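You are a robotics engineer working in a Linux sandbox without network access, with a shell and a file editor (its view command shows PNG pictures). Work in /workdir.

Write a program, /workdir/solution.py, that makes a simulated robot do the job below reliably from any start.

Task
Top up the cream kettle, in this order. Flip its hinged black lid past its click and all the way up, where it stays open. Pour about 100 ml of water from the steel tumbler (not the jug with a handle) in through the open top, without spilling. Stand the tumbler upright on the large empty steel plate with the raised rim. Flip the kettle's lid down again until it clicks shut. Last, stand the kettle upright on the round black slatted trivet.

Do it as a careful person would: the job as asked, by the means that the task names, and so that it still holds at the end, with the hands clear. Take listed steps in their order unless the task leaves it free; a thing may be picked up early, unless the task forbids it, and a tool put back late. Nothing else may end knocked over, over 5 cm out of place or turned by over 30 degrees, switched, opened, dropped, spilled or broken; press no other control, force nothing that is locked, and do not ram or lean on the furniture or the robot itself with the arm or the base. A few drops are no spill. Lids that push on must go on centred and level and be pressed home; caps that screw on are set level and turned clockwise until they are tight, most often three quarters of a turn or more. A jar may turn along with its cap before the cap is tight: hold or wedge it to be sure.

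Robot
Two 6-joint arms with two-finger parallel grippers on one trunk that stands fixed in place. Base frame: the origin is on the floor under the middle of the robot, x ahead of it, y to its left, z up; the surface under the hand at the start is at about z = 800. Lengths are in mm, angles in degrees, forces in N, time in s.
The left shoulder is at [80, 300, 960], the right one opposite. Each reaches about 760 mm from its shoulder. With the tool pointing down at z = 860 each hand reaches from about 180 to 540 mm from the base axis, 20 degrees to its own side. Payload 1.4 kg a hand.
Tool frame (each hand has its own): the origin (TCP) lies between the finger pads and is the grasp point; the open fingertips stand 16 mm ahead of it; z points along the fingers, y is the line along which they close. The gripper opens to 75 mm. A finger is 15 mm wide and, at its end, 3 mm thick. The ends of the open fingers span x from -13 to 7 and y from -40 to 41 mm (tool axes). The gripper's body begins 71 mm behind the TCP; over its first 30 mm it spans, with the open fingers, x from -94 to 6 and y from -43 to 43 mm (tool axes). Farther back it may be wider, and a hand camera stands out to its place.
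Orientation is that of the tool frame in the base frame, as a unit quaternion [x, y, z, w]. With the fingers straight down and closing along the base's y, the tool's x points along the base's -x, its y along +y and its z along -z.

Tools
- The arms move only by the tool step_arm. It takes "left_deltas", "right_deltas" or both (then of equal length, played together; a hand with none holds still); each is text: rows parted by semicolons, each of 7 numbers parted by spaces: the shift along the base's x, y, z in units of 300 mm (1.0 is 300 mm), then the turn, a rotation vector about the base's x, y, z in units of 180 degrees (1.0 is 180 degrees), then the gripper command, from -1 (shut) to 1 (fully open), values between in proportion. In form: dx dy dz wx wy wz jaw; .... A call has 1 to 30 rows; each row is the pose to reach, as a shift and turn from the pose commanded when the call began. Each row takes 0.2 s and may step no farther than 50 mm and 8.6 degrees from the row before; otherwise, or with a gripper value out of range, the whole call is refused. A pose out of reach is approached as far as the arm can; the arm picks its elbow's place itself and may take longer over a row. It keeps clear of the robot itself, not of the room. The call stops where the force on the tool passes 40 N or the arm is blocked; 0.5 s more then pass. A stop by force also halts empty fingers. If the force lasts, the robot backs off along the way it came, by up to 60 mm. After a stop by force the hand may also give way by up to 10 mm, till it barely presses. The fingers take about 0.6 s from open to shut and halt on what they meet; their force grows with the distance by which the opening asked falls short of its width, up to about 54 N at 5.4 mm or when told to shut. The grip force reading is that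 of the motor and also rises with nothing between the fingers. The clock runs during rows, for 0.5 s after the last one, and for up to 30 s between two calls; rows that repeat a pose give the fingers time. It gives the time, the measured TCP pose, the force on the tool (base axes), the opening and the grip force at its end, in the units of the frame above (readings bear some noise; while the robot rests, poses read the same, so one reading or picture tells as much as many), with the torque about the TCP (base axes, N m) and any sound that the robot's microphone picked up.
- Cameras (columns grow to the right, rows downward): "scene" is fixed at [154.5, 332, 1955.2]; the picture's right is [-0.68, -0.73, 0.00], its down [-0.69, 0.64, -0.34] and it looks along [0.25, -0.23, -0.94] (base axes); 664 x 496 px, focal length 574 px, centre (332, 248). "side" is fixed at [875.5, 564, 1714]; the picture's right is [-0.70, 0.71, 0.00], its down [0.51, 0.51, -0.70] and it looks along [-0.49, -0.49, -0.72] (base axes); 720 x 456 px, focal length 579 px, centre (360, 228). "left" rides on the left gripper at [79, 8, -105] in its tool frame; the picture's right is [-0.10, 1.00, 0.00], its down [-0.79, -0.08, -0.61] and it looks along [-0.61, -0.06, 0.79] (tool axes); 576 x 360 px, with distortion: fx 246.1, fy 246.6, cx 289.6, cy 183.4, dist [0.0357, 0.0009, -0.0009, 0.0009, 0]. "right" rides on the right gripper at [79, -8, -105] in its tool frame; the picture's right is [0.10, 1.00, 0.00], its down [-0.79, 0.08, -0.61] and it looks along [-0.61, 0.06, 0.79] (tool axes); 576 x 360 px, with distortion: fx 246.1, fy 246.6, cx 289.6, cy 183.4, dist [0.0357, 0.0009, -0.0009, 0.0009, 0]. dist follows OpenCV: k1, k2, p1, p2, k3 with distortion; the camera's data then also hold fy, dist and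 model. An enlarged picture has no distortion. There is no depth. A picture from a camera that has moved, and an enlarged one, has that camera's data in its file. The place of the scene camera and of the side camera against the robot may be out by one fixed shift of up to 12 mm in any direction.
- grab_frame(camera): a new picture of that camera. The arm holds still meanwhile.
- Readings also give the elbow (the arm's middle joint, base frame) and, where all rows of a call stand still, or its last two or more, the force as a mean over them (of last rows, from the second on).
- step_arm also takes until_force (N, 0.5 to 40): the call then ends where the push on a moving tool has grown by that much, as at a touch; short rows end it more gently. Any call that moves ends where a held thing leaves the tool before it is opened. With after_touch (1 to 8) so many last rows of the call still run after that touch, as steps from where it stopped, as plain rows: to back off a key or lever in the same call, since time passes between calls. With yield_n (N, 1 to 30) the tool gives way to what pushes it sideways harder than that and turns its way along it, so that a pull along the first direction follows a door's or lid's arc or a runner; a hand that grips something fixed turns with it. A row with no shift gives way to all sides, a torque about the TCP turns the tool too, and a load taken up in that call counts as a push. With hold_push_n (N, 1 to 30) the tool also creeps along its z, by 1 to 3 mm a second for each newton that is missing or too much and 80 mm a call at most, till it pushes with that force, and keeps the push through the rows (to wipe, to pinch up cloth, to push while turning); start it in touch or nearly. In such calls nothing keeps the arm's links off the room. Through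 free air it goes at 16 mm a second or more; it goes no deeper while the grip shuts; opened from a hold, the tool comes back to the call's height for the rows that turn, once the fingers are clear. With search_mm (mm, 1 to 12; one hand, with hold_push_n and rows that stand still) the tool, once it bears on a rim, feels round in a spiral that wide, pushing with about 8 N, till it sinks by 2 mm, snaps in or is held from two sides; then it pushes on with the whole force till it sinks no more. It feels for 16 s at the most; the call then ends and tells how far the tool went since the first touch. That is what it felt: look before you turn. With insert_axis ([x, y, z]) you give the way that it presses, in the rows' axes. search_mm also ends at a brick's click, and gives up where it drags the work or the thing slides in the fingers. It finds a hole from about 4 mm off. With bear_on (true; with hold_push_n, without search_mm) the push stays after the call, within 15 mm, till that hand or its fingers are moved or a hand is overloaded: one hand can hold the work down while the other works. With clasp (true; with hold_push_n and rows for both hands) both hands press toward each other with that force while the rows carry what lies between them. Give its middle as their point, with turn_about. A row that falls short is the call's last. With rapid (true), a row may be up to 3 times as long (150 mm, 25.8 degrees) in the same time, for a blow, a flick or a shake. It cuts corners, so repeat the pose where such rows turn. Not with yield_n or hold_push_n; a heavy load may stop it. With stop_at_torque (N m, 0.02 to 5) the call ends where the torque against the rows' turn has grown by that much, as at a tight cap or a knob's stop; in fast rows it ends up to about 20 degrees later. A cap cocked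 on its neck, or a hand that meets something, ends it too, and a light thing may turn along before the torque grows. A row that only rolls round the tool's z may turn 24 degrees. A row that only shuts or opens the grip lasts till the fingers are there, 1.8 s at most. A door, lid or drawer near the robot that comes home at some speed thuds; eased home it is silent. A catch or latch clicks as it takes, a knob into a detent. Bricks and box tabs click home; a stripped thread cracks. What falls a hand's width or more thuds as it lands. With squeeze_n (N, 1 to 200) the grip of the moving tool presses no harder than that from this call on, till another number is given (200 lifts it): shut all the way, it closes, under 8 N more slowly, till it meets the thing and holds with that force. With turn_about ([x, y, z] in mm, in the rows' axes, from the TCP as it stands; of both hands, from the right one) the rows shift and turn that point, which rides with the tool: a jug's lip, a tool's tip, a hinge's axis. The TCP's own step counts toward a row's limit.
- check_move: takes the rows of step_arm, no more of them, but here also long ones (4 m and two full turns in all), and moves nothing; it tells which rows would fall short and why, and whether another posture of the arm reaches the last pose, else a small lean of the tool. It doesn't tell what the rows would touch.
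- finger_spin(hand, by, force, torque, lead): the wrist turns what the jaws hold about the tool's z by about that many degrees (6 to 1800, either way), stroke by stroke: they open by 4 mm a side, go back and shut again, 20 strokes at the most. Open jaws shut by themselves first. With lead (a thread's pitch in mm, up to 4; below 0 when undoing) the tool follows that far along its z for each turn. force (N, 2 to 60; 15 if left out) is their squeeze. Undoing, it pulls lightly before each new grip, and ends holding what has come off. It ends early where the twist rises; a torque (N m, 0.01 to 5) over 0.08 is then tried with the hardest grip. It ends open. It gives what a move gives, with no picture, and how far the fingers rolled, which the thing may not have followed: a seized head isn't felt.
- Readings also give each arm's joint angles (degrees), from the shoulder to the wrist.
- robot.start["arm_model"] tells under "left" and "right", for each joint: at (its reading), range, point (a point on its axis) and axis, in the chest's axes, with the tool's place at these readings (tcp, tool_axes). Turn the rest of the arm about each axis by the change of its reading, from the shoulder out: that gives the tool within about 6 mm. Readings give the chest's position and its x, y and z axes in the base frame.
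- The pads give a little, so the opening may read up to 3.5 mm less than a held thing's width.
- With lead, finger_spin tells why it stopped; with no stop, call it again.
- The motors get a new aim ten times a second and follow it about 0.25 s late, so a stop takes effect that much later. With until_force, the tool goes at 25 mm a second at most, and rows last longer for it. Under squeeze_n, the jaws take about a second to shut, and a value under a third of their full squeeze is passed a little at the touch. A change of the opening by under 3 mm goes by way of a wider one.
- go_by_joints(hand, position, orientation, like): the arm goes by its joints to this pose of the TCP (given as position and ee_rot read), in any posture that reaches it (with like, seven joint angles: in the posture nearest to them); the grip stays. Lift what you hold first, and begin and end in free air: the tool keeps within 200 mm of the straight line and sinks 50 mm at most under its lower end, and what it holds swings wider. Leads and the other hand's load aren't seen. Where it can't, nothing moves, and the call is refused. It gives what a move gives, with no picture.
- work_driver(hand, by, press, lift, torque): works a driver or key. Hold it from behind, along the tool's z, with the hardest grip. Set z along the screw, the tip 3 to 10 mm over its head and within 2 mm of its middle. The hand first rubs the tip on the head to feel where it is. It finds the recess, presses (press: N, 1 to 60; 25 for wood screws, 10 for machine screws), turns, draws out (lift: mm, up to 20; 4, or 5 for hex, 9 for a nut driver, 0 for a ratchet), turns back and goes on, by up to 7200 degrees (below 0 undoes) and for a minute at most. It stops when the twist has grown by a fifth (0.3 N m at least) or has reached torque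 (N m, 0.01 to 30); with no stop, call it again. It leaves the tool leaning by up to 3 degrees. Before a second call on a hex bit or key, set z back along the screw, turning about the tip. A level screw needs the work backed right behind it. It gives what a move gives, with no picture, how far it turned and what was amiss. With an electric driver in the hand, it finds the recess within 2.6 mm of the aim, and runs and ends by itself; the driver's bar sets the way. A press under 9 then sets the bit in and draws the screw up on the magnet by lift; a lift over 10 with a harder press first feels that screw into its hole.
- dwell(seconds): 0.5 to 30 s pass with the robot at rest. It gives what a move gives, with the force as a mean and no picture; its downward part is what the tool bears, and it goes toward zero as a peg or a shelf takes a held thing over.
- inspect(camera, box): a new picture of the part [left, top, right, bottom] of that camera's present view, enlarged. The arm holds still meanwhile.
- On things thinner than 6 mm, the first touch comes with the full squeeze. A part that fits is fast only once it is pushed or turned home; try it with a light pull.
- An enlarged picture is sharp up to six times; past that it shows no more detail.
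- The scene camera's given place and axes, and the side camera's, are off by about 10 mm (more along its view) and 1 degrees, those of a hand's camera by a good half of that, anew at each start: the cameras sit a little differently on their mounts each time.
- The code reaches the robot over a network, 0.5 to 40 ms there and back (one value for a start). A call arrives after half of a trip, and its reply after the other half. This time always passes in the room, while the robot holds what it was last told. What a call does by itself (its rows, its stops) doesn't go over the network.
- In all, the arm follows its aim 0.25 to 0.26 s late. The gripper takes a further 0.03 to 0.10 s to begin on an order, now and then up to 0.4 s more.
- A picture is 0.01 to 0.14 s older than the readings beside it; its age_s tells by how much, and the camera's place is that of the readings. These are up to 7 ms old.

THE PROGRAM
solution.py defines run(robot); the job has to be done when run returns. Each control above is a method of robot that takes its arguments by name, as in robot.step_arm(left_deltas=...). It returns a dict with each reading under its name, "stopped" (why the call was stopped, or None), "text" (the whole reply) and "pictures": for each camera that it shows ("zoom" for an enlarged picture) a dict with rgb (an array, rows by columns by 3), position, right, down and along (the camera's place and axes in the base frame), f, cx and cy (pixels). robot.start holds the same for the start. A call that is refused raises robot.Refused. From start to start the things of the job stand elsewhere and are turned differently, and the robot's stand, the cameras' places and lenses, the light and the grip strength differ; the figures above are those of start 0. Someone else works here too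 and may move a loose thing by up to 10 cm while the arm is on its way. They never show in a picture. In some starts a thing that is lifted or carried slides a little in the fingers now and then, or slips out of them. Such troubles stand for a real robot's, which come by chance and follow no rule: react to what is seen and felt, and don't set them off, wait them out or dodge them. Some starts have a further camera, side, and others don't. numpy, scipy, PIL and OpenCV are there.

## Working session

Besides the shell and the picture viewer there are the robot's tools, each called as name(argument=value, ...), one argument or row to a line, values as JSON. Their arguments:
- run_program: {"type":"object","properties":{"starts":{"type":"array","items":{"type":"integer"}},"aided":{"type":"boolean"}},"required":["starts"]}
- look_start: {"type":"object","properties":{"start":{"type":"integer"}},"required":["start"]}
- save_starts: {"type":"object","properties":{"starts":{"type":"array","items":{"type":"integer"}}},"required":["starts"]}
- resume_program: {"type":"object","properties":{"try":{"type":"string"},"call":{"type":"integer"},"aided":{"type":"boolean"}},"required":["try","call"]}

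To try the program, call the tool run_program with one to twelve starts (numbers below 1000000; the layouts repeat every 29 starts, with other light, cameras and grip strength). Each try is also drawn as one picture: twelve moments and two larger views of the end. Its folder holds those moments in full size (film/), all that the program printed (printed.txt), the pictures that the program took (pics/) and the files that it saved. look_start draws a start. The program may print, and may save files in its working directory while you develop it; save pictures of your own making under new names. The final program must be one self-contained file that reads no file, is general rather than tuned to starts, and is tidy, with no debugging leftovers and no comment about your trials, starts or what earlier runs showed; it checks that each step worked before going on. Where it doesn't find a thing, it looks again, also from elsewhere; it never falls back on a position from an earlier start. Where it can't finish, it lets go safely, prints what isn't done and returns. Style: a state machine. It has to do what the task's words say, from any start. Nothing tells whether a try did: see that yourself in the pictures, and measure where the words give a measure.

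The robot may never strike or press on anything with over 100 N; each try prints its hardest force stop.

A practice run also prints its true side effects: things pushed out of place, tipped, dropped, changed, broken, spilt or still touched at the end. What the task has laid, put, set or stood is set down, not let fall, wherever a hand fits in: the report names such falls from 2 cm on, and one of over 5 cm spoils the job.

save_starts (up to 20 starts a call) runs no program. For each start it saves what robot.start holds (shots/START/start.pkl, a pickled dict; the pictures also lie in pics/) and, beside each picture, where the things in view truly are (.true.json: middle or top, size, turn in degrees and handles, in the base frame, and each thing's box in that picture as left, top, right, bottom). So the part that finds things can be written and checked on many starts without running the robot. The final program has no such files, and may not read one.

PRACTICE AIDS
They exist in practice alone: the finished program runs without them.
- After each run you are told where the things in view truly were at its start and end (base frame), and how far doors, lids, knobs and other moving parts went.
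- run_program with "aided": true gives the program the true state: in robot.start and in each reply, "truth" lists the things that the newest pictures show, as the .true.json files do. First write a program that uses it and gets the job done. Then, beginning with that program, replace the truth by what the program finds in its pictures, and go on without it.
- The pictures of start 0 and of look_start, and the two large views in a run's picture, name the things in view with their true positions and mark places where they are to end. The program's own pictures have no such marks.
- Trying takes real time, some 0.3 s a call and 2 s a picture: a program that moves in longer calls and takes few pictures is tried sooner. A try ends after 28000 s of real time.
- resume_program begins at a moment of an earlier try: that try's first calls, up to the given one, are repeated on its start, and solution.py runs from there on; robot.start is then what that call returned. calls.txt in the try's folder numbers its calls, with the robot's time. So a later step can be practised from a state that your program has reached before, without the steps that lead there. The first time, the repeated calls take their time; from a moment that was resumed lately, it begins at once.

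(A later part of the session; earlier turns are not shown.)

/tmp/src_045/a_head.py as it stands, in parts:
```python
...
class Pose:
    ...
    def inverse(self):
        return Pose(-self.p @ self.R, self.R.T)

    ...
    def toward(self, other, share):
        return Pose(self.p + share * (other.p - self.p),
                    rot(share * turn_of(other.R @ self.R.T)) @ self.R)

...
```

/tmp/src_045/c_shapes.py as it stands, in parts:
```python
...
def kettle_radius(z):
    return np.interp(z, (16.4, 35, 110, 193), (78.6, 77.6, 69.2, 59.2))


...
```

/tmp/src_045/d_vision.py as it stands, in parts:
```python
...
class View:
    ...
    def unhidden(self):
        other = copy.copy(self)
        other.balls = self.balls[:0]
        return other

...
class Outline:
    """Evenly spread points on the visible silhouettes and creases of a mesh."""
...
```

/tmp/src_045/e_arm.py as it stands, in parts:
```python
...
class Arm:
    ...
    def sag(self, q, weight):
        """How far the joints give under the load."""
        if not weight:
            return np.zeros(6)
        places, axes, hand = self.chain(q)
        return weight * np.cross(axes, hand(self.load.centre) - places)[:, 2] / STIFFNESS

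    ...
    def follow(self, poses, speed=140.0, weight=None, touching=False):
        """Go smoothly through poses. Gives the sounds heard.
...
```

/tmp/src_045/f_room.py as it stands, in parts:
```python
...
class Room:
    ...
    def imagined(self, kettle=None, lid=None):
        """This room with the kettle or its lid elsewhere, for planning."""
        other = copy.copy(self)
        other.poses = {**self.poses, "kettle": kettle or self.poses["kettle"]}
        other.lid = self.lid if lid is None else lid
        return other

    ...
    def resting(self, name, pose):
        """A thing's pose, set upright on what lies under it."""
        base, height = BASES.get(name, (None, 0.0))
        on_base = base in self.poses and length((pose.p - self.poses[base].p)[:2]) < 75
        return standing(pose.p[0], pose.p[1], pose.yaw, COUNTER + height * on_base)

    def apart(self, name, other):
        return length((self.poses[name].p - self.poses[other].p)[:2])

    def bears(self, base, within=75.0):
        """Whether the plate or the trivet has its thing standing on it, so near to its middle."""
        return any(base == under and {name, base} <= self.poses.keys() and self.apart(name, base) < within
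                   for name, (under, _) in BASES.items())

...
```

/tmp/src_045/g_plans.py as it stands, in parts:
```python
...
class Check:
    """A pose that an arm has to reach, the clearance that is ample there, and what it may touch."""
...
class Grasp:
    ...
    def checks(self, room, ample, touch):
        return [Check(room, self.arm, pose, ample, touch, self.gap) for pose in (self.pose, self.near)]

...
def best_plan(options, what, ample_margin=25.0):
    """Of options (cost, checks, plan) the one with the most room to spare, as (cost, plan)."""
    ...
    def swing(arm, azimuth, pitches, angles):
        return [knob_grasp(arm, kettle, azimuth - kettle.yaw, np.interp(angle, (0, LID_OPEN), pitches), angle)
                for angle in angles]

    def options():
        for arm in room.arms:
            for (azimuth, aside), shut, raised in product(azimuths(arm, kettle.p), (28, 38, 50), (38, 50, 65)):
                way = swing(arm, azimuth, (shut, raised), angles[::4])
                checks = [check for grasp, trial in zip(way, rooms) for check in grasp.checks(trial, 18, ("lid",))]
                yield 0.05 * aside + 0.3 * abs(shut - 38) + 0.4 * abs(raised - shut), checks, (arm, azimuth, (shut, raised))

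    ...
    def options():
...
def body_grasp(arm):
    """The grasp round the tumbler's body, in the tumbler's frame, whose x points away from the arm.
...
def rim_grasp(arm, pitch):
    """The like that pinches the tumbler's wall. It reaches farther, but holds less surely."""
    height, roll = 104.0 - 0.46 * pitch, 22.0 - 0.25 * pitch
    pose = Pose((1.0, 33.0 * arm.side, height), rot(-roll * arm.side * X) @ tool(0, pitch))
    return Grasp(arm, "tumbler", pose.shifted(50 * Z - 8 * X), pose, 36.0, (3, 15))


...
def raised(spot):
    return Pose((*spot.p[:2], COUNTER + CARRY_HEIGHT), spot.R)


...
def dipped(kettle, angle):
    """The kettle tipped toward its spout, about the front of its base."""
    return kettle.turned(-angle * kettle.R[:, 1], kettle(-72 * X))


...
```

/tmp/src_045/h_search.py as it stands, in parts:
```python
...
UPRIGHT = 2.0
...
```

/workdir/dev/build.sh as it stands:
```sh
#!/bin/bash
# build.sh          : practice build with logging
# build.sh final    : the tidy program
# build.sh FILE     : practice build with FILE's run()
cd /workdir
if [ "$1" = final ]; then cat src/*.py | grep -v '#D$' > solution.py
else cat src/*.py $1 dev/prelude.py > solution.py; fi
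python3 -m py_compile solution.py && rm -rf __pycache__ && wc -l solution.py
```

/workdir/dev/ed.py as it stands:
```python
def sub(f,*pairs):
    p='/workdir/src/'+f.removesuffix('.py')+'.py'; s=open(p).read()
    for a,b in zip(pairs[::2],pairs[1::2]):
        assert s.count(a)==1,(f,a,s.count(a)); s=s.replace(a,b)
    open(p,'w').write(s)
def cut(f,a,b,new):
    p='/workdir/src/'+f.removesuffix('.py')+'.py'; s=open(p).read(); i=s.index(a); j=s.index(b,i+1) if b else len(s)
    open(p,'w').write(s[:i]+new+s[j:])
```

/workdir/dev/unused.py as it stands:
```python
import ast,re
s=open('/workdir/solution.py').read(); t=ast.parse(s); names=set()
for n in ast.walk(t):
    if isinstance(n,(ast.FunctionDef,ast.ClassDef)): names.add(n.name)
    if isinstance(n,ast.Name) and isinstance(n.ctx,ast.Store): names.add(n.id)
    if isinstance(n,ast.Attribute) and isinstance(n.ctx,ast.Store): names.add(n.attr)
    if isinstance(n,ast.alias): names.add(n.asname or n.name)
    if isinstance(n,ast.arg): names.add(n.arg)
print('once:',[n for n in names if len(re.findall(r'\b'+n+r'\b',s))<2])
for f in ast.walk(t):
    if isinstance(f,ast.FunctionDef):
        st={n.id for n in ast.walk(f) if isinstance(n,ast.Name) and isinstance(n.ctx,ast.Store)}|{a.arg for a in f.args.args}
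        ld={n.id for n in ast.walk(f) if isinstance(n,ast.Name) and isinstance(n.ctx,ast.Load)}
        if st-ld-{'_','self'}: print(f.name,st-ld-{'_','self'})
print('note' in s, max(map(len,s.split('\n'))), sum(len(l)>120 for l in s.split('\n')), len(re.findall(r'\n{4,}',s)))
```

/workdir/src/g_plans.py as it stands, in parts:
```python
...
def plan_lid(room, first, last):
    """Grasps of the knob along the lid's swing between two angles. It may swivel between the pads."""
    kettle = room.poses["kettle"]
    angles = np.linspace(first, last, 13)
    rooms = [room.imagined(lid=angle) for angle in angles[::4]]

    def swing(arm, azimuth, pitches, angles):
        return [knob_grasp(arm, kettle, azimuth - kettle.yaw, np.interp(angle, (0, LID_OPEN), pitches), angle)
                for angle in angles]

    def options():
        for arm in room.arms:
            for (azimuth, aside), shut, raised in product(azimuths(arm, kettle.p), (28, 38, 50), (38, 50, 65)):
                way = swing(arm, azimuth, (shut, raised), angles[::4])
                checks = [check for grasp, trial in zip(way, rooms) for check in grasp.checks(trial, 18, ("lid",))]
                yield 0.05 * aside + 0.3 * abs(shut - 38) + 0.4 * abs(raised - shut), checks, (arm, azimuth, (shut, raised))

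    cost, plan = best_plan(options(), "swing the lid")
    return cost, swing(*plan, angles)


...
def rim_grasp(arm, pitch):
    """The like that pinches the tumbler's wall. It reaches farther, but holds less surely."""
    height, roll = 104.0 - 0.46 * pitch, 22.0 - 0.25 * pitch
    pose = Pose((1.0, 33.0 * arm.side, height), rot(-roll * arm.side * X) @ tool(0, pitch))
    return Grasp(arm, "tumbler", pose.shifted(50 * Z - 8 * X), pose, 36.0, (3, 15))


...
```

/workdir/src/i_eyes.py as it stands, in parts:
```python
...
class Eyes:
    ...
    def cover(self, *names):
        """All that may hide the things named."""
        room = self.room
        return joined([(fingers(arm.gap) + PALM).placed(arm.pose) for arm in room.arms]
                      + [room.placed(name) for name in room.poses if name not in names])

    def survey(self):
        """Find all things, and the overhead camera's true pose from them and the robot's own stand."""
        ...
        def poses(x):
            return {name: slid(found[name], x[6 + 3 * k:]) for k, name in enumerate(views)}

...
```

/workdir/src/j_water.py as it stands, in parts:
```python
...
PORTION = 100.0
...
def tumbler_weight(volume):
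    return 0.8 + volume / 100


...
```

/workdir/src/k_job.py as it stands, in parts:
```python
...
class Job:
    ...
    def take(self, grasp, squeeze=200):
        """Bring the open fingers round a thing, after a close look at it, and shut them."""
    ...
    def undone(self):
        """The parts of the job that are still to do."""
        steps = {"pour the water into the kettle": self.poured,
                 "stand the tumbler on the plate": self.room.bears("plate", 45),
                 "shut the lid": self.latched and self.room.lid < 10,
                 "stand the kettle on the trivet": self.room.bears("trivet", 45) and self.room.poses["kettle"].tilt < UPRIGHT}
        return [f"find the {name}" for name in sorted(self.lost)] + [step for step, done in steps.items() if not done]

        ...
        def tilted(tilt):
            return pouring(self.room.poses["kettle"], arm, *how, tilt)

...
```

```bash
cd /workdir; for i in $(seq 55); do [ -f /tmp/bash_jobs.1000/c92df3491201/rc ] && break; sleep 10; done; tail -n 36 /tmp/bash_jobs.1000/c92df3491201/stdout; grep -nE '^.{121,}$' src/*.py | grep -v '#D$'
```

```text
2091 solution.py
2
src/c_shapes.py:32:    corners = np.array([(x, 0.5 - kettle_radius(z), z) for x, z in ((-14.3, 45), (14.3, 45), (14.3, 146), (-14.3, 146))])
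src/g_plans.py:103:                yield 0.05 * aside + 0.3 * abs(shut - 38) + 0.4 * abs(raised - shut), checks, (arm, azimuth, (shut, raised))
src/g_plans.py:202:    for cost, hold in ((0, body_grasp(arm)), (200, rim_grasp(arm, 45)), (235, rim_grasp(arm, 39)), (290, rim_grasp(arm, 33))):
src/g_plans.py:261:            checks = (take.checks(room, 12, ("kettle", "lid")) + leave.checks(room.imagined(spot), 12, ("kettle", "lid"))
src/g_plans.py:262:                      + [Check(room, laden, raised(upright).toward(raised(spot), share) @ grip, 15) for share in (0, 0.5, 1)])
src/g_plans.py:263:            yield 0.5 * (sag(laden, take.pose) + sag(laden, leave.pose)) + 0.7 * abs(azimuth - 118), checks, (take, spot)
src/g_plans.py:296:        if all(trial.apart("kettle", name) > least for name, least in (("tumbler", 135), ("plate", 230), ("trivet", 200))):
src/i_eyes.py:88:        share = len(Outline(view, placed, 200, cover)) / max(len(Outline(view.unhidden(), placed, 200, border=-1000)), 1)
src/k_job.py:224:                 "stand the kettle on the trivet": self.room.bears("trivet", 45) and self.room.poses["kettle"].tilt < UPRIGHT}
src/k_job.py:284:        self.room.poses["kettle"] = self.room.resting("kettle", arm.pose @ way[0].pose.inverse() @ self.room.poses["kettle"])
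src/k_job.py:334:        arm.follow([tilted(tilt) for tilt in np.linspace(ready, last, 5)[1:]], 130, tumbler_weight(self.water - PORTION))
src/k_job.py:395:            up, over, down = (dipped(pose, dip) @ grip for pose in (raised(room.resting("kettle", here)), raised(there), there))
```

```bash
cd /workdir/dev; ./py - <<'E'
from ed import *
sub('c_shapes','''    corners = np.array([(x, 0.5 - kettle_radius(z), z) for x, z in ((-14.3, 45), (14.3, 45), (14.3, 146), (-14.3, 146))])''',
'''    corners = np.array([(x, 0.5 - kettle_radius(z), z)
                        for x, z in ((-14.3, 45), (14.3, 45), (14.3, 146), (-14.3, 146))])''')
sub('g_plans','''                yield 0.05 * aside + 0.3 * abs(shut - 38) + 0.4 * abs(raised - shut), checks, (arm, azimuth, (shut, raised))''',
'''                cost = 0.05 * aside + 0.3 * abs(shut - 38) + 0.4 * abs(raised - shut)
                yield cost, checks, (arm, azimuth, (shut, raised))''',
'''    cost, plan = best_plan(options(), "swing the lid")
    return cost, swing(*plan, angles)''','''    least, plan = best_plan(options(), "swing the lid")
    return least, swing(*plan, angles)''',
'''    for cost, hold in ((0, body_grasp(arm)), (200, rim_grasp(arm, 45)), (235, rim_grasp(arm, 39)), (290, rim_grasp(arm, 33))):''',
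'''    for cost, hold in ((0, body_grasp(arm)),
                       (200, rim_grasp(arm, 45)), (235, rim_grasp(arm, 39)), (290, rim_grasp(arm, 33))):''',
'''            checks = (take.checks(room, 12, ("kettle", "lid")) + leave.checks(room.imagined(spot), 12, ("kettle", "lid"))
                      + [Check(room, laden, raised(upright).toward(raised(spot), share) @ grip, 15) for share in (0, 0.5, 1)])
            yield 0.5 * (sag(laden, take.pose) + sag(laden, leave.pose)) + 0.7 * abs(azimuth - 118), checks, (take, spot)''',
'''            checks = (take.checks(room, 12, ("kettle", "lid"))
                      + leave.checks(room.imagined(spot), 12, ("kettle", "lid"))
                      + [Check(room, laden, raised(upright).toward(raised(spot), share) @ grip, 15)
                         for share in (0, 0.5, 1)])
            cost = 0.5 * (sag(laden, take.pose) + sag(laden, leave.pose)) + 0.7 * abs(azimuth - 118)
            yield cost, checks, (take, spot)''',
'''        if all(trial.apart("kettle", name) > least for name, least in (("tumbler", 135), ("plate", 230), ("trivet", 200))):''',
'''        if all(trial.apart("kettle", name) > gap for name, gap in (("tumbler", 135), ("plate", 230), ("trivet", 200))):''',
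'''    """The like that pinches the tumbler's wall.''','''    """The grasp that pinches the tumbler's wall.''')
sub('i_eyes','''        share = len(Outline(view, placed, 200, cover)) / max(len(Outline(view.unhidden(), placed, 200, border=-1000)), 1)''',
'''        whole = Outline(view.unhidden(), placed, 200, border=-1000)
        share = len(Outline(view, placed, 200, cover)) / max(len(whole), 1)''')
sub('k_job','''        steps = {"pour the water into the kettle": self.poured,
                 "stand the tumbler on the plate": self.room.bears("plate", 45),
                 "shut the lid": self.latched and self.room.lid < 10,
                 "stand the kettle on the trivet": self.room.bears("trivet", 45) and self.room.poses["kettle"].tilt < UPRIGHT}''',
'''        room = self.room
        steps = {"pour the water into the kettle": self.poured,
                 "stand the tumbler on the plate": room.bears("plate", 45),
                 "shut the lid": self.latched and room.lid < 10,
                 "stand the kettle on the trivet": room.bears("trivet", 45) and room.poses["kettle"].tilt < UPRIGHT}''',
'''        self.room.poses["kettle"] = self.room.resting("kettle", arm.pose @ way[0].pose.inverse() @ self.room.poses["kettle"])''',
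'''        turned = arm.pose @ way[0].pose.inverse() @ self.room.poses["kettle"]
        self.room.poses["kettle"] = self.room.resting("kettle", turned)''',
'''        arm.follow([tilted(tilt) for tilt in np.linspace(ready, last, 5)[1:]], 130, tumbler_weight(self.water - PORTION))''',
'''        arm.follow([tilted(tilt) for tilt in np.linspace(ready, last, 5)[1:]], 130,
                   weight=tumbler_weight(self.water - PORTION))''',
'''            up, over, down = (dipped(pose, dip) @ grip for pose in (raised(room.resting("kettle", here)), raised(there), there))''',
'''            up, over, down = (dipped(pose, dip) @ grip
                              for pose in (raised(room.resting("kettle", here)), raised(there), there))''')
E
for i in $(seq 50); do [ -f /tmp/bash_jobs.1000/c92df3491201/rc ] && break; sleep 10; done; for s in 207 212 216 217 218 219 220 221; do echo "## $s $(tr '\n' ' ' < /tmp/ag_$s.txt | cut -c1-100)"; grep -h levels /tmp/again/045_start$s/log.txt; tail -n1 /tmp/again/045_start$s/log.txt; done
```

```text
## 207 About 103 ml have been poured. The kettle is topped up and stands on the trivet; the tumbler stands 
[76 190s] levels [(64.0, 0.98), (26.0, 0.14), (89.0, -0.04), (81.5, -0.07)]
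[114 261s] levels [(28.0, 0.98), (69.0, 0.43), (19.0, 0.19), (89.5, 0.01)]
[190 390s] END cpu 466.58
## 212 About 101 ml have been poured. The kettle is topped up and stands on the trivet; the tumbler stands 
[96 252s] levels [(65.0, 0.97), (12.5, 0.45), (22.0, 0.18), (26.5, 0.13)]
[136 323s] levels [(30.0, 1.0), (71.0, 0.53), (23.0, 0.22), (89.5, -0.12)]
[211 452s] END cpu 569.61
## 216 About 104 ml have been poured. The kettle is topped up and stands on the trivet; the tumbler stands 
[96 250s] levels [(65.0, 0.95), (13.0, 0.27), (26.5, 0.06), (40.0, 0.0)]
[134 317s] levels [(29.0, 0.92), (58.5, 0.28), (8.0, 0.18), (16.0, 0.11)]
[209 445s] END cpu 368.8
## 217 
[55 124s] measure trivet [ 481.2 -276.3  800.    90.9    0. ] lid 0.0 sup 0.82 share 1.0 TRUE [ 481. -276.  800.   91.    0.]
## 218 About 105 ml have been poured. The kettle is topped up and stands on the trivet; the tumbler stands 
[78 188s] levels [(65.0, 0.96), (8.0, 0.29), (28.0, 0.21), (49.5, 0.04)]
[117 268s] levels [(28.5, 0.88), (64.0, 0.26), (14.0, 0.17), (80.5, 0.03)]
[194 406s] END cpu 372.15
## 219 
[55 125s] measure trivet [ 558.4 -242.7  800.   173.2    0. ] lid 0.0 sup 0.92 share 1.0 TRUE [ 558. -244.  800.  173.    0.]
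## 220 
[55 123s] measure trivet [ 592.  -306.2  800.    -1.6    0. ] lid 0.0 sup 0.93 share 1.0 TRUE [ 593. -303.  800.   -1.    0.]
## 221 
[55 126s] measure trivet [ 480.4 -262.2  800.    90.     0. ] lid 0.0 sup 0.93 share 1.0 TRUE [ 480. -260.  800.  -90.    0.]
```

```bash
cd /workdir; kill -- -$(cat /tmp/bash_jobs.1000/c92df3491201/pid); grep -h "END cpu" runs/045*/log.txt | tr '\n' ' '; dev/build.sh final; python3 dev/unused.py; grep -nE "note|#D|truth|pickle|open\(" solution.py
```

```text
[198 408s] END cpu 238.97 [209 458s] END cpu 228.7 [190 390s] END cpu 465.02 [169 329s] END cpu 175.37 [211 452s] END cpu 555.33 [189 393s] END cpu 249.83 [209 445s] END cpu 354.55 [233 500s] END cpu 969.35 [194 406s] END cpu 358.38 [273 586s] END cpu 826.93 [215 464s] END cpu 635.06 [210 455s] END cpu 347.39 2012 solution.py
once: ['__call__', '__matmul__', '__len__', '__add__']
False 120 0 0
```

run_program(
  starts=[1000,1001,1002,1003,1004,1005,1006,1007,1008,1009,1010,1011],
)

```text
start 1000: the program ran to its end; ended at 498 s after 228 calls; force stops 0; side effects: none; picture: runs/046_start1000/film.png
truly, at the start (base frame, mm): kettle lid middle [522.0, -43.0, 999.0], turned to -0.0 degrees (shut 0.0, open 82.0); steel tumbler middle [458.0, 172.0, 848.0], turned 16.0 degrees; kettle middle [518.0, -15.0, 898.0], turned 100.0 degrees; rimmed steel plate middle [521.0, 369.0, 811.0], turned 93.0 degrees; trivet middle [481.0, -276.0, 809.0], turned 91.0 degrees; kitchen scale tare button middle [679.0, -320.0, 819.0], slid to -0.0 (shut 0.0, open 2.0); spoon middle [682.0, 295.0, 809.0], turned -88.0 degrees; kettle switch middle [609.0, 25.0, 822.0], turned to -0.0 degrees (shut 0.0, open 14.0); noodle saucepan middle [749.0, 382.0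, 846.0], turned -87.0 degrees; kitchen scale middle [765.0, -265.0, 809.0], turned -90.0 degrees; school tiffin box lid middle [735.0, 125.0, 852.0], turned -90.0 degrees; school tiffin box middle [735.0, 125.0, 828.0], turned -90.0 degrees; fork middle [798.0, 265.0, 811.0], turned -90.0 degrees
truly, at the end (base frame, mm): kettle lid middle [481.0, -279.0, 1017.0], turned to -0.0 degrees (shut 0.0, open 82.0); steel tumbler middle [518.0, 372.0, 852.0], turned 43.0 degrees; kettle middle [456.0, -291.0, 916.0], turned -153.0 degrees; rimmed steel plate middle [521.0, 369.0, 811.0], turned 93.0 degrees; trivet middle [481.0, -276.0, 809.0], turned 91.0 degrees; kettle switch middle [390.0, -216.0, 840.0], turned to 0.0 degrees (shut 0.0, open 14.0)
truly, parts that move: kettle lid turns from 0 (shut) to 82 (open) degrees: -0 at the start, -0 to 82 on the way, -0 at the end; kitchen scale tare button slides from 0 (shut) to 2 (open) mm: -0 at the start, -0 to -0 on the way, -0 at the end; kettle switch turns from 0 (shut) to 14 (open) degrees: -0 at the start, -0 to -0 on the way, 0 at the end; blender speed dial turns from 0 (shut) to 120 (open) degrees: 0 at the start, 0 to 0 on the way, 0 at the end; left grocery cupboard door turns from 0 (shut) to 108 (open) degrees: 0 at the start, 0 to 0 on the way, 0 at the end
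About 107 ml have been poured.
The kettle is topped up and stands on the trivet; the tumbler stands on the plate.

start 1001: the program ran to its end; ended at 385 s after 188 calls; force stops 0; side effects: none; picture: runs/046_start1001/film.png
truly, at the start (base frame, mm): kettle lid middle [487.0, -22.0, 999.0], turned to -0.0 degrees (shut 0.0, open 82.0); steel tumbler middle [487.0, 144.0, 848.0], turned 125.0 degrees; kettle middle [514.0, -30.0, 898.0], turned -14.0 degrees; rimmed steel plate middle [525.0, 334.0, 811.0], turned 179.0 degrees; trivet middle [494.0, -283.0, 809.0], turned -160.0 degrees; kettle switch middle [514.0, -129.0, 822.0], turned to -0.0 degrees (shut 0.0, open 14.0); kitchen scale tare button middle [679.0, -320.0, 819.0], slid to -0.0 (shut 0.0, open 2.0); spoon middle [682.0, 295.0, 809.0], turned -88.0 degrees; noodle saucepan middle [749.0, 382.0, 846.0], turned -87.0 degrees; kitchen scale middle [765.0, -265.0, 809.0], turned -90.0 degrees; school tiffin box lid middle [735.0, 125.0, 852.0], turned -90.0 degrees; school tiffin box middle [735.0, 125.0, 828.0], turned -90.0 degrees; fork middle [798.0, 265.0, 811.0], turned -90.0 degrees; checked dish cloth middle [764.0, -57.0, 802.0], its own corners [[660.0, 45.0, 804.0], [662.0, -161.0, 801.0], [869.0, -157.0, 801.0], [865.0, 45.0, 801.0]], 100% lying open
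truly, at the end (base frame, mm): kettle lid middle [496.0, -277.0, 1017.0], turned to -0.0 degrees (shut 0.0, open 82.0); steel tumbler middle [523.0, 335.0, 852.0], turned 139.0 degrees; kettle middle [503.0, -304.0, 916.0], turned -74.0 degrees; rimmed steel plate middle [525.0, 334.0, 811.0], turned 179.0 degrees; trivet middle [494.0, -283.0, 809.0], turned -161.0 degrees; kettle switch middle [417.0, -354.0, 840.0], turned to 0.0 degrees (shut 0.0, open 14.0)
truly, parts that move: kettle lid turns from 0 (shut) to 82 (open) degrees: -0 at the start, -0 to 82 on the way, -0 at the end; kettle switch turns from 0 (shut) to 14 (open) degrees: -0 at the start, -0 to -0 on the way, 0 at the end; kitchen scale tare button slides from 0 (shut) to 2 (open) mm: -0 at the start, -0 to -0 on the way, -0 at the end; blender speed dial turns from 0 (shut) to 120 (open) degrees: 0 at the start, 0 to 0 on the way, 0 at the end; left grocery cupboard door turns from 0 (shut) to 108 (open) degrees: 0 at the start, 0 to 0 on the way, 0 at the end; blender drive turns from 0 (shut) to 180 (open) degrees: 0 at the start, 0 to 0 on the way, 0 at the end
About 103 ml have been poured.
The kettle is topped up and stands on the trivet; the tumbler stands on the plate.

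start 1002: the program ran to its end; ended at 507 s after 231 calls; force stops 0; side effects: none; picture: runs/046_start1002/film.png
truly, at the start (base frame, mm): kettle lid middle [509.0, -16.0, 999.0], turned to -0.0 degrees (shut 0.0, open 82.0); steel tumbler middle [545.0, 198.0, 848.0], turned 61.0 degrees; kettle middle [506.0, 12.0, 898.0], turned 98.0 degrees; rimmed steel plate middle [529.0, 524.0, 811.0], turned -94.0 degrees; trivet middle [558.0, -244.0, 809.0], turned 173.0 degrees; kettle switch middle [598.0, 49.0, 822.0], turned to -0.0 degrees (shut 0.0, open 14.0); kitchen scale tare button middle [729.0, -270.0, 819.0], slid to -0.0 (shut 0.0, open 2.0); spoon middle [732.0, 345.0, 809.0], turned -88.0 degrees; school tiffin box lid middle [785.0, 175.0, 852.0], turned -90.0 degrees; school tiffin box middle [785.0, 175.0, 828.0], turned -90.0 degrees; kitchen scale middle [815.0, -215.0, 809.0], turned -90.0 degrees; noodle saucepan middle [799.0, 432.0, 846.0], turned -87.0 degrees
truly, at the end (base frame, mm): kettle lid middle [554.0, -238.0, 1017.0], turned to -0.0 degrees (shut 0.0, open 82.0); steel tumbler middle [531.0, 524.0, 852.0], turned 98.0 degrees; kettle middle [529.0, -251.0, 916.0], turned -151.0 degrees; rimmed steel plate middle [529.0, 524.0, 811.0], turned -94.0 degrees; trivet middle [558.0, -244.0, 809.0], turned 173.0 degrees; kettle switch middle [462.0, -178.0, 840.0], turned to 0.0 degrees (shut 0.0, open 14.0)
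truly, parts that move: kettle lid turns from 0 (shut) to 82 (open) degrees: -0 at the start, -0 to 82 on the way, -0 at the end; kettle switch turns from 0 (shut) to 14 (open) degrees: -0 at the start, -0 to -0 on the way, 0 at the end; kitchen scale tare button slides from 0 (shut) to 2 (open) mm: -0 at the start, -0 to -0 on the way, -0 at the end; blender speed dial turns from 0 (shut) to 120 (open) degrees: 0 at the start, 0 to 0 on the way, 0 at the end; left grocery cupboard door turns from 0 (shut) to 108 (open) degrees: 0 at the start, 0 to 0 on the way, 0 at the end
About 102 ml have been poured.
The kettle is topped up and stands on the trivet; the tumbler stands on the plate.

start 1003: the program ran to its end; ended at 485 s after 215 calls; force stops 0; side effects: none; picture: runs/046_start1003/film.png
truly, at the start (base frame, mm): kettle lid middle [519.0, -32.0, 999.0], turned to -0.0 degrees (shut 0.0, open 82.0); steel tumbler middle [496.0, 174.0, 848.0], turned -113.0 degrees; kettle middle [544.0, -20.0, 898.0], turned 26.0 degrees; rimmed steel plate middle [580.0, 350.0, 811.0], turned -90.0 degrees; trivet middle [593.0, -303.0, 809.0], turned -1.0 degrees; kettle switch middle [608.0, -97.0, 822.0], turned to -0.0 degrees (shut 0.0, open 14.0); kitchen scale tare button middle [729.0, -320.0, 819.0], slid to -0.0 (shut 0.0, open 2.0); spoon middle [732.0, 295.0, 809.0], turned -88.0 degrees; noodle saucepan middle [799.0, 382.0, 846.0], turned -87.0 degrees; kitchen scale middle [815.0, -265.0, 809.0], turned -90.0 degrees; school tiffin box lid middle [785.0, 125.0, 852.0], turned -90.0 degrees; school tiffin box middle [785.0, 125.0, 828.0], turned -90.0 degrees
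truly, at the end (base frame, mm): kettle lid middle [590.0, -294.0, 1017.0], turned to -0.0 degrees (shut 0.0, open 82.0); steel tumbler middle [578.0, 349.0, 852.0], turned -85.0 degrees; kettle middle [563.0, -303.0, 916.0], turned -160.0 degrees; rimmed steel plate middle [580.0, 350.0, 811.0], turned -90.0 degrees; trivet middle [593.0, -303.0, 809.0], turned -2.0 degrees; kettle switch middle [508.0, -221.0, 840.0], turned to 0.0 degrees (shut 0.0, open 14.0)
truly, parts that move: kettle lid turns from 0 (shut) to 82 (open) degrees: -0 at the start, -0 to 82 on the way, -0 at the end; kettle switch turns from 0 (shut) to 14 (open) degrees: -0 at the start, -0 to -0 on the way, 0 at the end; kitchen scale tare button slides from 0 (shut) to 2 (open) mm: -0 at the start, -0 to -0 on the way, -0 at the end; blender speed dial turns from 0 (shut) to 120 (open) degrees: 0 at the start, 0 to 0 on the way, 0 at the end; left grocery cupboard door turns from 0 (shut) to 108 (open) degrees: 0 at the start, 0 to 0 on the way, 0 at the end
About 99 ml have been poured.
The kettle is topped up and stands on the trivet; the tumbler stands on the plate.

start 1004: the program ran to its end; ended at 453 s after 207 calls; force stops 0; side effects: none; picture: runs/046_start1004/film.png
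truly, at the start (base frame, mm): kettle lid middle [481.0, -26.0, 999.0], turned to -0.0 degrees (shut 0.0, open 82.0); steel tumbler middle [446.0, 267.0, 848.0], turned -108.0 degrees; kettle middle [482.0, 2.0, 898.0], turned 88.0 degrees; rimmed steel plate middle [457.0, 463.0, 811.0], turned -8.0 degrees; trivet middle [480.0, -260.0, 809.0], turned -90.0 degrees; kitchen scale tare button middle [629.0, -320.0, 819.0], slid to -0.0 (shut 0.0, open 2.0); kitchen scale middle [715.0, -265.0, 809.0], turned -90.0 degrees; spoon middle [632.0, 295.0, 809.0], turned -88.0 degrees; kettle switch middle [579.0, 24.0, 822.0], turned to -0.0 degrees (shut 0.0, open 14.0); checked dish cloth middle [714.0, -57.0, 802.0], its own corners [[610.0, 45.0, 804.0], [612.0, -161.0, 801.0], [819.0, -157.0, 801.0], [815.0, 45.0, 801.0]], 100% lying open; noodle saucepan middle [699.0, 382.0, 846.0], turned -87.0 degrees; school tiffin box lid middle [685.0, 125.0, 852.0], turned -90.0 degrees; school tiffin box middle [685.0, 125.0, 828.0], turned -90.0 degrees
truly, at the end (base frame, mm): kettle lid middle [479.0, -255.0, 1017.0], turned to -0.0 degrees (shut 0.0, open 82.0); steel tumbler middle [457.0, 462.0, 852.0], turned -85.0 degrees; kettle middle [488.0, -281.0, 916.0], turned -70.0 degrees; rimmed steel plate middle [457.0, 463.0, 811.0], turned -8.0 degrees; trivet middle [480.0, -260.0, 809.0], turned -90.0 degrees; kettle switch middle [405.0, -337.0, 840.0], turned to 0.0 degrees (shut 0.0, open 14.0)
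truly, parts that move: kettle lid turns from 0 (shut) to 82 (open) degrees: -0 at the start, -0 to 82 on the way, -0 at the end; kitchen scale tare button slides from 0 (shut) to 2 (open) mm: -0 at the start, -0 to -0 on the way, -0 at the end; kettle switch turns from 0 (shut) to 14 (open) degrees: -0 at the start, -0 to -0 on the way, 0 at the end; blender speed dial turns from 0 (shut) to 120 (open) degrees: 0 at the start, 0 to 0 on the way, 0 at the end; left grocery cupboard door turns from 0 (shut) to 108 (open) degrees: 0 at the start, 0 to 0 on the way, 0 at the end; blender drive turns from 0 (shut) to 180 (open) degrees: 0 at the start, 0 to 0 on the way, 0 at the end
About 101 ml have been poured.
The kettle is topped up and stands on the trivet; the tumbler stands on the plate.

start 1005: the program ran to its end; ended at 412 s after 201 calls; force stops 0; side effects: none; picture: runs/046_start1005/film.png
truly, at the start (base frame, mm): kettle lid middle [457.0, -20.0, 999.0], turned to -0.0 degrees (shut 0.0, open 82.0); steel tumbler middle [509.0, 173.0, 848.0], turned 165.0 degrees; kettle middle [484.0, -28.0, 898.0], turned -14.0 degrees; rimmed steel plate middle [518.0, 454.0, 811.0], turned -90.0 degrees; trivet middle [486.0, -283.0, 809.0], turned -26.0 degrees; kettle switch middle [484.0, -127.0, 822.0], turned to -0.0 degrees (shut 0.0, open 14.0); kitchen scale tare button middle [679.0, -320.0, 819.0], slid to -0.0 (shut 0.0, open 2.0); spoon middle [682.0, 295.0, 809.0], turned -88.0 degrees; noodle saucepan middle [749.0, 382.0, 846.0], turned -87.0 degrees; kitchen scale middle [765.0, -265.0, 809.0], turned -90.0 degrees; school tiffin box lid middle [735.0, 125.0, 852.0], turned -90.0 degrees; school tiffin box middle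 [735.0, 125.0, 828.0], turned -90.0 degrees; fork middle [798.0, 265.0, 811.0], turned -90.0 degrees; checked dish cloth middle [764.0, -57.0, 802.0], its own corners [[660.0, 45.0, 804.0], [662.0, -161.0, 801.0], [869.0, -157.0, 801.0], [865.0, 45.0, 801.0]], 100% lying open
truly, at the end (base frame, mm): kettle lid middle [490.0, -278.0, 1017.0], turned to -0.0 degrees (shut 0.0, open 82.0); steel tumbler middle [515.0, 449.0, 852.0], turned -152.0 degrees; kettle middle [498.0, -305.0, 916.0], turned -73.0 degrees; rimmed steel plate middle [518.0, 454.0, 811.0], turned -90.0 degrees; trivet middle [486.0, -283.0, 809.0], turned -26.0 degrees; kettle switch middle [412.0, -356.0, 840.0], turned to 0.0 degrees (shut 0.0, open 14.0)
truly, parts that move: kettle lid turns from 0 (shut) to 82 (open) degrees: -0 at the start, -0 to 82 on the way, -0 at the end; kettle switch turns from 0 (shut) to 14 (open) degrees: -0 at the start, -0 to -0 on the way, 0 at the end; kitchen scale tare button slides from 0 (shut) to 2 (open) mm: -0 at the start, -0 to -0 on the way, -0 at the end; blender speed dial turns from 0 (shut) to 120 (open) degrees: 0 at the start, 0 to 0 on the way, 0 at the end
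About 101 ml have been poured.
The kettle is topped up and stands on the trivet; the tumbler stands on the plate.

start 1006: the program ran to its end; ended at 492 s after 228 calls; force stops 0; side effects: none; picture: runs/046_start1006/film.png
truly, at the start (base frame, mm): kettle lid middle [571.0, -155.0, 999.0], turned to -0.0 degrees (shut 0.0, open 82.0); steel tumbler middle [655.0, 63.0, 848.0], turned -115.0 degrees; kettle middle [565.0, -127.0, 898.0], turned 102.0 degrees; rimmed steel plate middle [582.0, 258.0, 811.0], turned -79.0 degrees; trivet middle [630.0, -360.0, 809.0], turned -90.0 degrees; kettle switch middle [655.0, -84.0, 822.0], turned to -0.0 degrees (shut 0.0, open 14.0); kitchen scale tare button middle [779.0, -420.0, 819.0], slid to -0.0 (shut 0.0, open 2.0); spoon middle [782.0, 195.0, 809.0], turned -88.0 degrees
truly, at the end (base frame, mm): kettle lid middle [626.0, -360.0, 1017.0], turned to -0.0 degrees (shut 0.0, open 82.0); steel tumbler middle [583.0, 259.0, 852.0], turned -105.0 degrees; kettle middle [599.0, -368.0, 916.0], turned -163.0 degrees; rimmed steel plate middle [582.0, 258.0, 811.0], turned -79.0 degrees; trivet middle [630.0, -360.0, 809.0], turned -90.0 degrees; kettle switch middle [548.0, -282.0, 840.0], turned to 0.0 degrees (shut 0.0, open 14.0)
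truly, parts that move: kettle lid turns from 0 (shut) to 82 (open) degrees: -0 at the start, -0 to 82 on the way, -0 at the end; kettle switch turns from 0 (shut) to 14 (open) degrees: -0 at the start, -0 to -0 on the way, 0 at the end; kitchen scale tare button slides from 0 (shut) to 2 (open) mm: -0 at the start, -0 to -0 on the way, -0 at the end; blender speed dial turns from 0 (shut) to 120 (open) degrees: 0 at the start, 0 to 0 on the way, 0 at the end
About 110 ml have been poured.
The kettle is topped up and stands on the trivet; the tumbler stands on the plate.

start 1007: the program ran to its end; ended at 331 s after 166 calls; force stops 0; side effects: none; picture: runs/046_start1007/film.png
truly, at the start (base frame, mm): kettle lid middle [527.0, -72.0, 999.0], turned to -0.0 degrees (shut 0.0, open 82.0); steel tumbler middle [575.0, 83.0, 848.0], turned -147.0 degrees; kettle middle [526.0, -100.0, 898.0], turned -91.0 degrees; rimmed steel plate middle [555.0, 342.0, 811.0], turned -10.0 degrees; trivet middle [560.0, -330.0, 809.0], turned -86.0 degrees; kettle switch middle [429.0, -123.0, 822.0], turned to -0.0 degrees (shut 0.0, open 14.0); kitchen scale tare button middle [729.0, -370.0, 819.0], slid to -0.0 (shut 0.0, open 2.0); spoon middle [732.0, 245.0, 809.0], turned -88.0 degrees; noodle saucepan middle [799.0, 332.0, 846.0], turned -87.0 degrees; kitchen scale middle [815.0, -315.0, 809.0], turned -90.0 degrees; school tiffin box lid middle [785.0, 75.0, 852.0], turned -90.0 degrees
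truly, at the end (base frame, mm): kettle lid middle [560.0, -333.0, 1017.0], turned to -0.0 degrees (shut 0.0, open 82.0); steel tumbler middle [552.0, 342.0, 852.0], turned -118.0 degrees; kettle middle [533.0, -341.0, 916.0], turned -161.0 degrees; rimmed steel plate middle [555.0, 342.0, 811.0], turned -10.0 degrees; trivet middle [560.0, -330.0, 809.0], turned -86.0 degrees; kettle switch middle [479.0, -258.0, 840.0], turned to 0.0 degrees (shut 0.0, open 14.0)
truly, parts that move: kettle lid turns from 0 (shut) to 82 (open) degrees: -0 at the start, -0 to 82 on the way, -0 at the end; kettle switch turns from 0 (shut) to 14 (open) degrees: -0 at the start, -0 to -0 on the way, 0 at the end; kitchen scale tare button slides from 0 (shut) to 2 (open) mm: -0 at the start, -0 to -0 on the way, -0 at the end; blender speed dial turns from 0 (shut) to 120 (open) degrees: 0 at the start, 0 to 0 on the way, 0 at the end; top drawer slides from 0 (shut) to 475 (open) mm: 0 at the start, 0 to 0 on the way, 0 at the end
About 104 ml have been poured.
The kettle is topped up and stands on the trivet; the tumbler stands on the plate.

start 1008: the program ran to its end; ended at 335 s after 168 calls; force stops 0; side effects: none; picture: runs/046_start1008/film.png
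truly, at the start (base frame, mm): kettle lid middle [571.0, 17.0, 999.0], turned to -0.0 degrees (shut 0.0, open 82.0); steel tumbler middle [495.0, 219.0, 848.0], turned -126.0 degrees; kettle middle [570.0, -11.0, 898.0], turned -90.0 degrees; rimmed steel plate middle [498.0, 439.0, 811.0], turned 28.0 degrees; trivet middle [530.0, -210.0, 809.0], turned -90.0 degrees; kettle switch middle [473.0, -35.0, 822.0], turned to -0.0 degrees (shut 0.0, open 14.0); kitchen scale tare button middle [679.0, -270.0, 819.0], slid to -0.0 (shut 0.0, open 2.0); spoon middle [682.0, 345.0, 809.0], turned -88.0 degrees; school tiffin box lid middle [735.0, 175.0, 852.0], turned -90.0 degrees; school tiffin box middle [735.0, 175.0, 828.0], turned -90.0 degrees; kitchen scale middle [765.0, -215.0, 809.0], turned -90.0 degrees; noodle saucepan middle [749.0, 432.0, 846.0], turned -87.0 degrees; fork middle [798.0, 315.0, 811.0], turned -90.0 degrees
truly, at the end (base frame, mm): kettle lid middle [526.0, -205.0, 1017.0], turned to -0.0 degrees (shut 0.0, open 82.0); steel tumbler middle [497.0, 439.0, 852.0], turned -98.0 degrees; kettle middle [539.0, -230.0, 916.0], turned -60.0 degrees; rimmed steel plate middle [498.0, 439.0, 811.0], turned 28.0 degrees; trivet middle [530.0, -210.0, 809.0], turned -90.0 degrees; kettle switch middle [467.0, -299.0, 840.0], turned to 0.0 degrees (shut 0.0, open 14.0)
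truly, parts that move: kettle lid turns from 0 (shut) to 82 (open) degrees: -0 at the start, -0 to 82 on the way, -0 at the end; kettle switch turns from 0 (shut) to 14 (open) degrees: -0 at the start, -0 to -0 on the way, 0 at the end; kitchen scale tare button slides from 0 (shut) to 2 (open) mm: -0 at the start, -0 to -0 on the way, -0 at the end; blender speed dial turns from 0 (shut) to 120 (open) degrees: 0 at the start, 0 to 0 on the way, 0 at the end; left grocery cupboard door turns from 0 (shut) to 108 (open) degrees: 0 at the start, 0 to 0 on the way, 0 at the end
About 85 ml have been poured.
The kettle is topped up and stands on the trivet; the tumbler stands on the plate.

start 1009: the program ran to its end; ended at 386 s after 188 calls; force stops 0; side effects: none; picture: runs/046_start1009/film.png
truly, at the start (base frame, mm): kettle lid middle [467.0, 0.0, 999.0], turned to -0.0 degrees (shut 0.0, open 82.0); steel tumbler middle [561.0, 188.0, 848.0], turned 34.0 degrees; kettle middle [494.0, 7.0, 898.0], turned 14.0 degrees; rimmed steel plate middle [500.0, 373.0, 811.0], turned 179.0 degrees; trivet middle [519.0, -261.0, 809.0], turned 2.0 degrees; kettle switch middle [542.0, -81.0, 822.0], turned to -0.0 degrees (shut 0.0, open 14.0); kitchen scale tare button middle [679.0, -320.0, 819.0], slid to -0.0 (shut 0.0, open 2.0); spoon middle [682.0, 295.0, 809.0], turned -88.0 degrees; noodle saucepan middle [749.0, 382.0, 846.0], turned -87.0 degrees; kitchen scale middle [765.0, -265.0, 809.0], turned -90.0 degrees; school tiffin box lid middle [735.0, 125.0, 852.0], turned -90.0 degrees; school tiffin box middle [735.0, 125.0, 828.0], turned -90.0 degrees; fork middle [798.0, 265.0, 811.0], turned -90.0 degrees; checked dish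 cloth middle [764.0, -57.0, 802.0], its own corners [[660.0, 45.0, 804.0], [662.0, -161.0, 801.0], [869.0, -157.0, 801.0], [865.0, 45.0, 801.0]], 100% lying open
truly, at the end (base frame, mm): kettle lid middle [519.0, -256.0, 1017.0], turned to -0.0 degrees (shut 0.0, open 82.0); steel tumbler middle [499.0, 370.0, 852.0], turned 56.0 degrees; kettle middle [529.0, -282.0, 916.0], turned -67.0 degrees; rimmed steel plate middle [500.0, 373.0, 811.0], turned 179.0 degrees; trivet middle [519.0, -261.0, 809.0], turned 2.0 degrees; kettle switch middle [449.0, -341.0, 840.0], turned to 0.0 degrees (shut 0.0, open 14.0)
truly, parts that move: kettle lid turns from 0 (shut) to 82 (open) degrees: -0 at the start, -0 to 82 on the way, -0 at the end; kettle switch turns from 0 (shut) to 14 (open) degrees: -0 at the start, -0 to -0 on the way, 0 at the end; kitchen scale tare button slides from 0 (shut) to 2 (open) mm: -0 at the start, -0 to -0 on the way, -0 at the end; blender speed dial turns from 0 (shut) to 120 (open) degrees: 0 at the start, 0 to 0 on the way, 0 at the end
About 109 ml have been poured.
The kettle is topped up and stands on the trivet; the tumbler stands on the plate.

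start 1010: the program ran to its end; ended at 349 s after 173 calls; force stops 0; side effects: none; picture: runs/046_start1010/film.png
truly, at the start (base frame, mm): kettle lid middle [521.0, 17.0, 999.0], turned to -0.0 degrees (shut 0.0, open 82.0); steel tumbler middle [542.0, 171.0, 848.0], turned -22.0 degrees; kettle middle [520.0, -11.0, 898.0], turned -90.0 degrees; rimmed steel plate middle [450.0, 414.0, 811.0], turned -87.0 degrees; trivet middle [480.0, -210.0, 809.0], turned -90.0 degrees; kitchen scale tare button middle [629.0, -270.0, 819.0], slid to -0.0 (shut 0.0, open 2.0); spoon middle [632.0, 345.0, 809.0], turned -88.0 degrees; kettle switch middle [423.0, -35.0, 822.0], turned to -0.0 degrees (shut 0.0, open 14.0); school tiffin box lid middle [685.0, 175.0, 852.0], turned -90.0 degrees; school tiffin box middle [685.0, 175.0, 828.0], turned -90.0 degrees; kitchen scale middle [715.0, -215.0, 809.0], turned -90.0 degrees; noodle saucepan middle [699.0, 432.0, 846.0], turned -87.0 degrees; fork middle [748.0, 315.0, 811.0], turned -90.0 degrees; masala cup middle [805.0, 375.0, 811.0], turned -90.0 degrees; checked dish cloth middle [714.0, -7.0, 802.0], its own corners [[610.0, 95.0, 804.0], [612.0, -111.0, 801.0], [819.0, -107.0, 801.0], [815.0, 95.0, 801.0]], 100% lying open
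truly, at the end (base frame, mm): kettle lid middle [480.0, -209.0, 1017.0], turned to -0.0 degrees (shut 0.0, open 82.0); steel tumbler middle [448.0, 410.0, 852.0], turned -5.0 degrees; kettle middle [493.0, -233.0, 916.0], turned -61.0 degrees; rimmed steel plate middle [450.0, 414.0, 811.0], turned -87.0 degrees; trivet middle [480.0, -210.0, 809.0], turned -90.0 degrees; kettle switch middle [420.0, -301.0, 840.0], turned to 0.0 degrees (shut 0.0, open 14.0)
truly, parts that move: kettle lid turns from 0 (shut) to 82 (open) degrees: -0 at the start, -0 to 82 on the way, -0 at the end; kitchen scale tare button slides from 0 (shut) to 2 (open) mm: -0 at the start, -0 to -0 on the way, -0 at the end; kettle switch turns from 0 (shut) to 14 (open) degrees: -0 at the start, -0 to -0 on the way, 0 at the end; blender speed dial turns from 0 (shut) to 120 (open) degrees: 0 at the start, 0 to 0 on the way, 0 at the end
About 107 ml have been poured.
The kettle is topped up and stands on the trivet; the tumbler stands on the plate.

start 1011: the program ran to its end; ended at 432 s after 200 calls; force stops 0; side effects: none; picture: runs/046_start1011/film.png
truly, at the start (base frame, mm): kettle lid middle [528.0, 32.0, 999.0], turned to -0.0 degrees (shut 0.0, open 82.0); steel tumbler middle [515.0, 226.0, 848.0], turned -122.0 degrees; kettle middle [556.0, 33.0, 898.0], turned 3.0 degrees; rimmed steel plate middle [572.0, 422.0, 811.0], turned -85.0 degrees; trivet middle [580.0, -210.0, 809.0], turned -90.0 degrees; kettle switch middle [586.0, -62.0, 822.0], turned to -0.0 degrees (shut 0.0, open 14.0); kitchen scale tare button middle [729.0, -270.0, 819.0], slid to -0.0 (shut 0.0, open 2.0); spoon middle [732.0, 345.0, 809.0], turned -88.0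 degrees; school tiffin box lid middle [785.0, 175.0, 852.0], turned -90.0 degrees; school tiffin box middle [785.0, 175.0, 828.0], turned -90.0 degrees; kitchen scale middle [815.0, -215.0, 809.0], turned -90.0 degrees; noodle saucepan middle [799.0, 432.0, 846.0], turned -87.0 degrees
truly, at the end (base frame, mm): kettle lid middle [582.0, -212.0, 1017.0], turned to -0.0 degrees (shut 0.0, open 82.0); steel tumbler middle [570.0, 421.0, 852.0], turned -101.0 degrees; kettle middle [557.0, -224.0, 916.0], turned -153.0 degrees; rimmed steel plate middle [570.0, 419.0, 811.0], turned -87.0 degrees; trivet middle [580.0, -210.0, 809.0], turned -90.0 degrees; kettle switch middle [491.0, -150.0, 840.0], turned to 0.0 degrees (shut 0.0, open 14.0)
truly, parts that move: kettle lid turns from 0 (shut) to 82 (open) degrees: -0 at the start, -0 to 82 on the way, -0 at the end; kettle switch turns from 0 (shut) to 14 (open) degrees: -0 at the start, -0 to -0 on the way, 0 at the end; kitchen scale tare button slides from 0 (shut) to 2 (open) mm: -0 at the start, -0 to -0 on the way, -0 at the end; blender speed dial turns from 0 (shut) to 120 (open) degrees: 0 at the start, 0 to 0 on the way, 0 at the end; left grocery cupboard door turns from 0 (shut) to 108 (open) degrees: 0 at the start, 0 to 0 on the way, 0 at the end
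About 85 ml have been poured.
The kettle is topped up and stands on the trivet; the tumbler stands on the plate.
```

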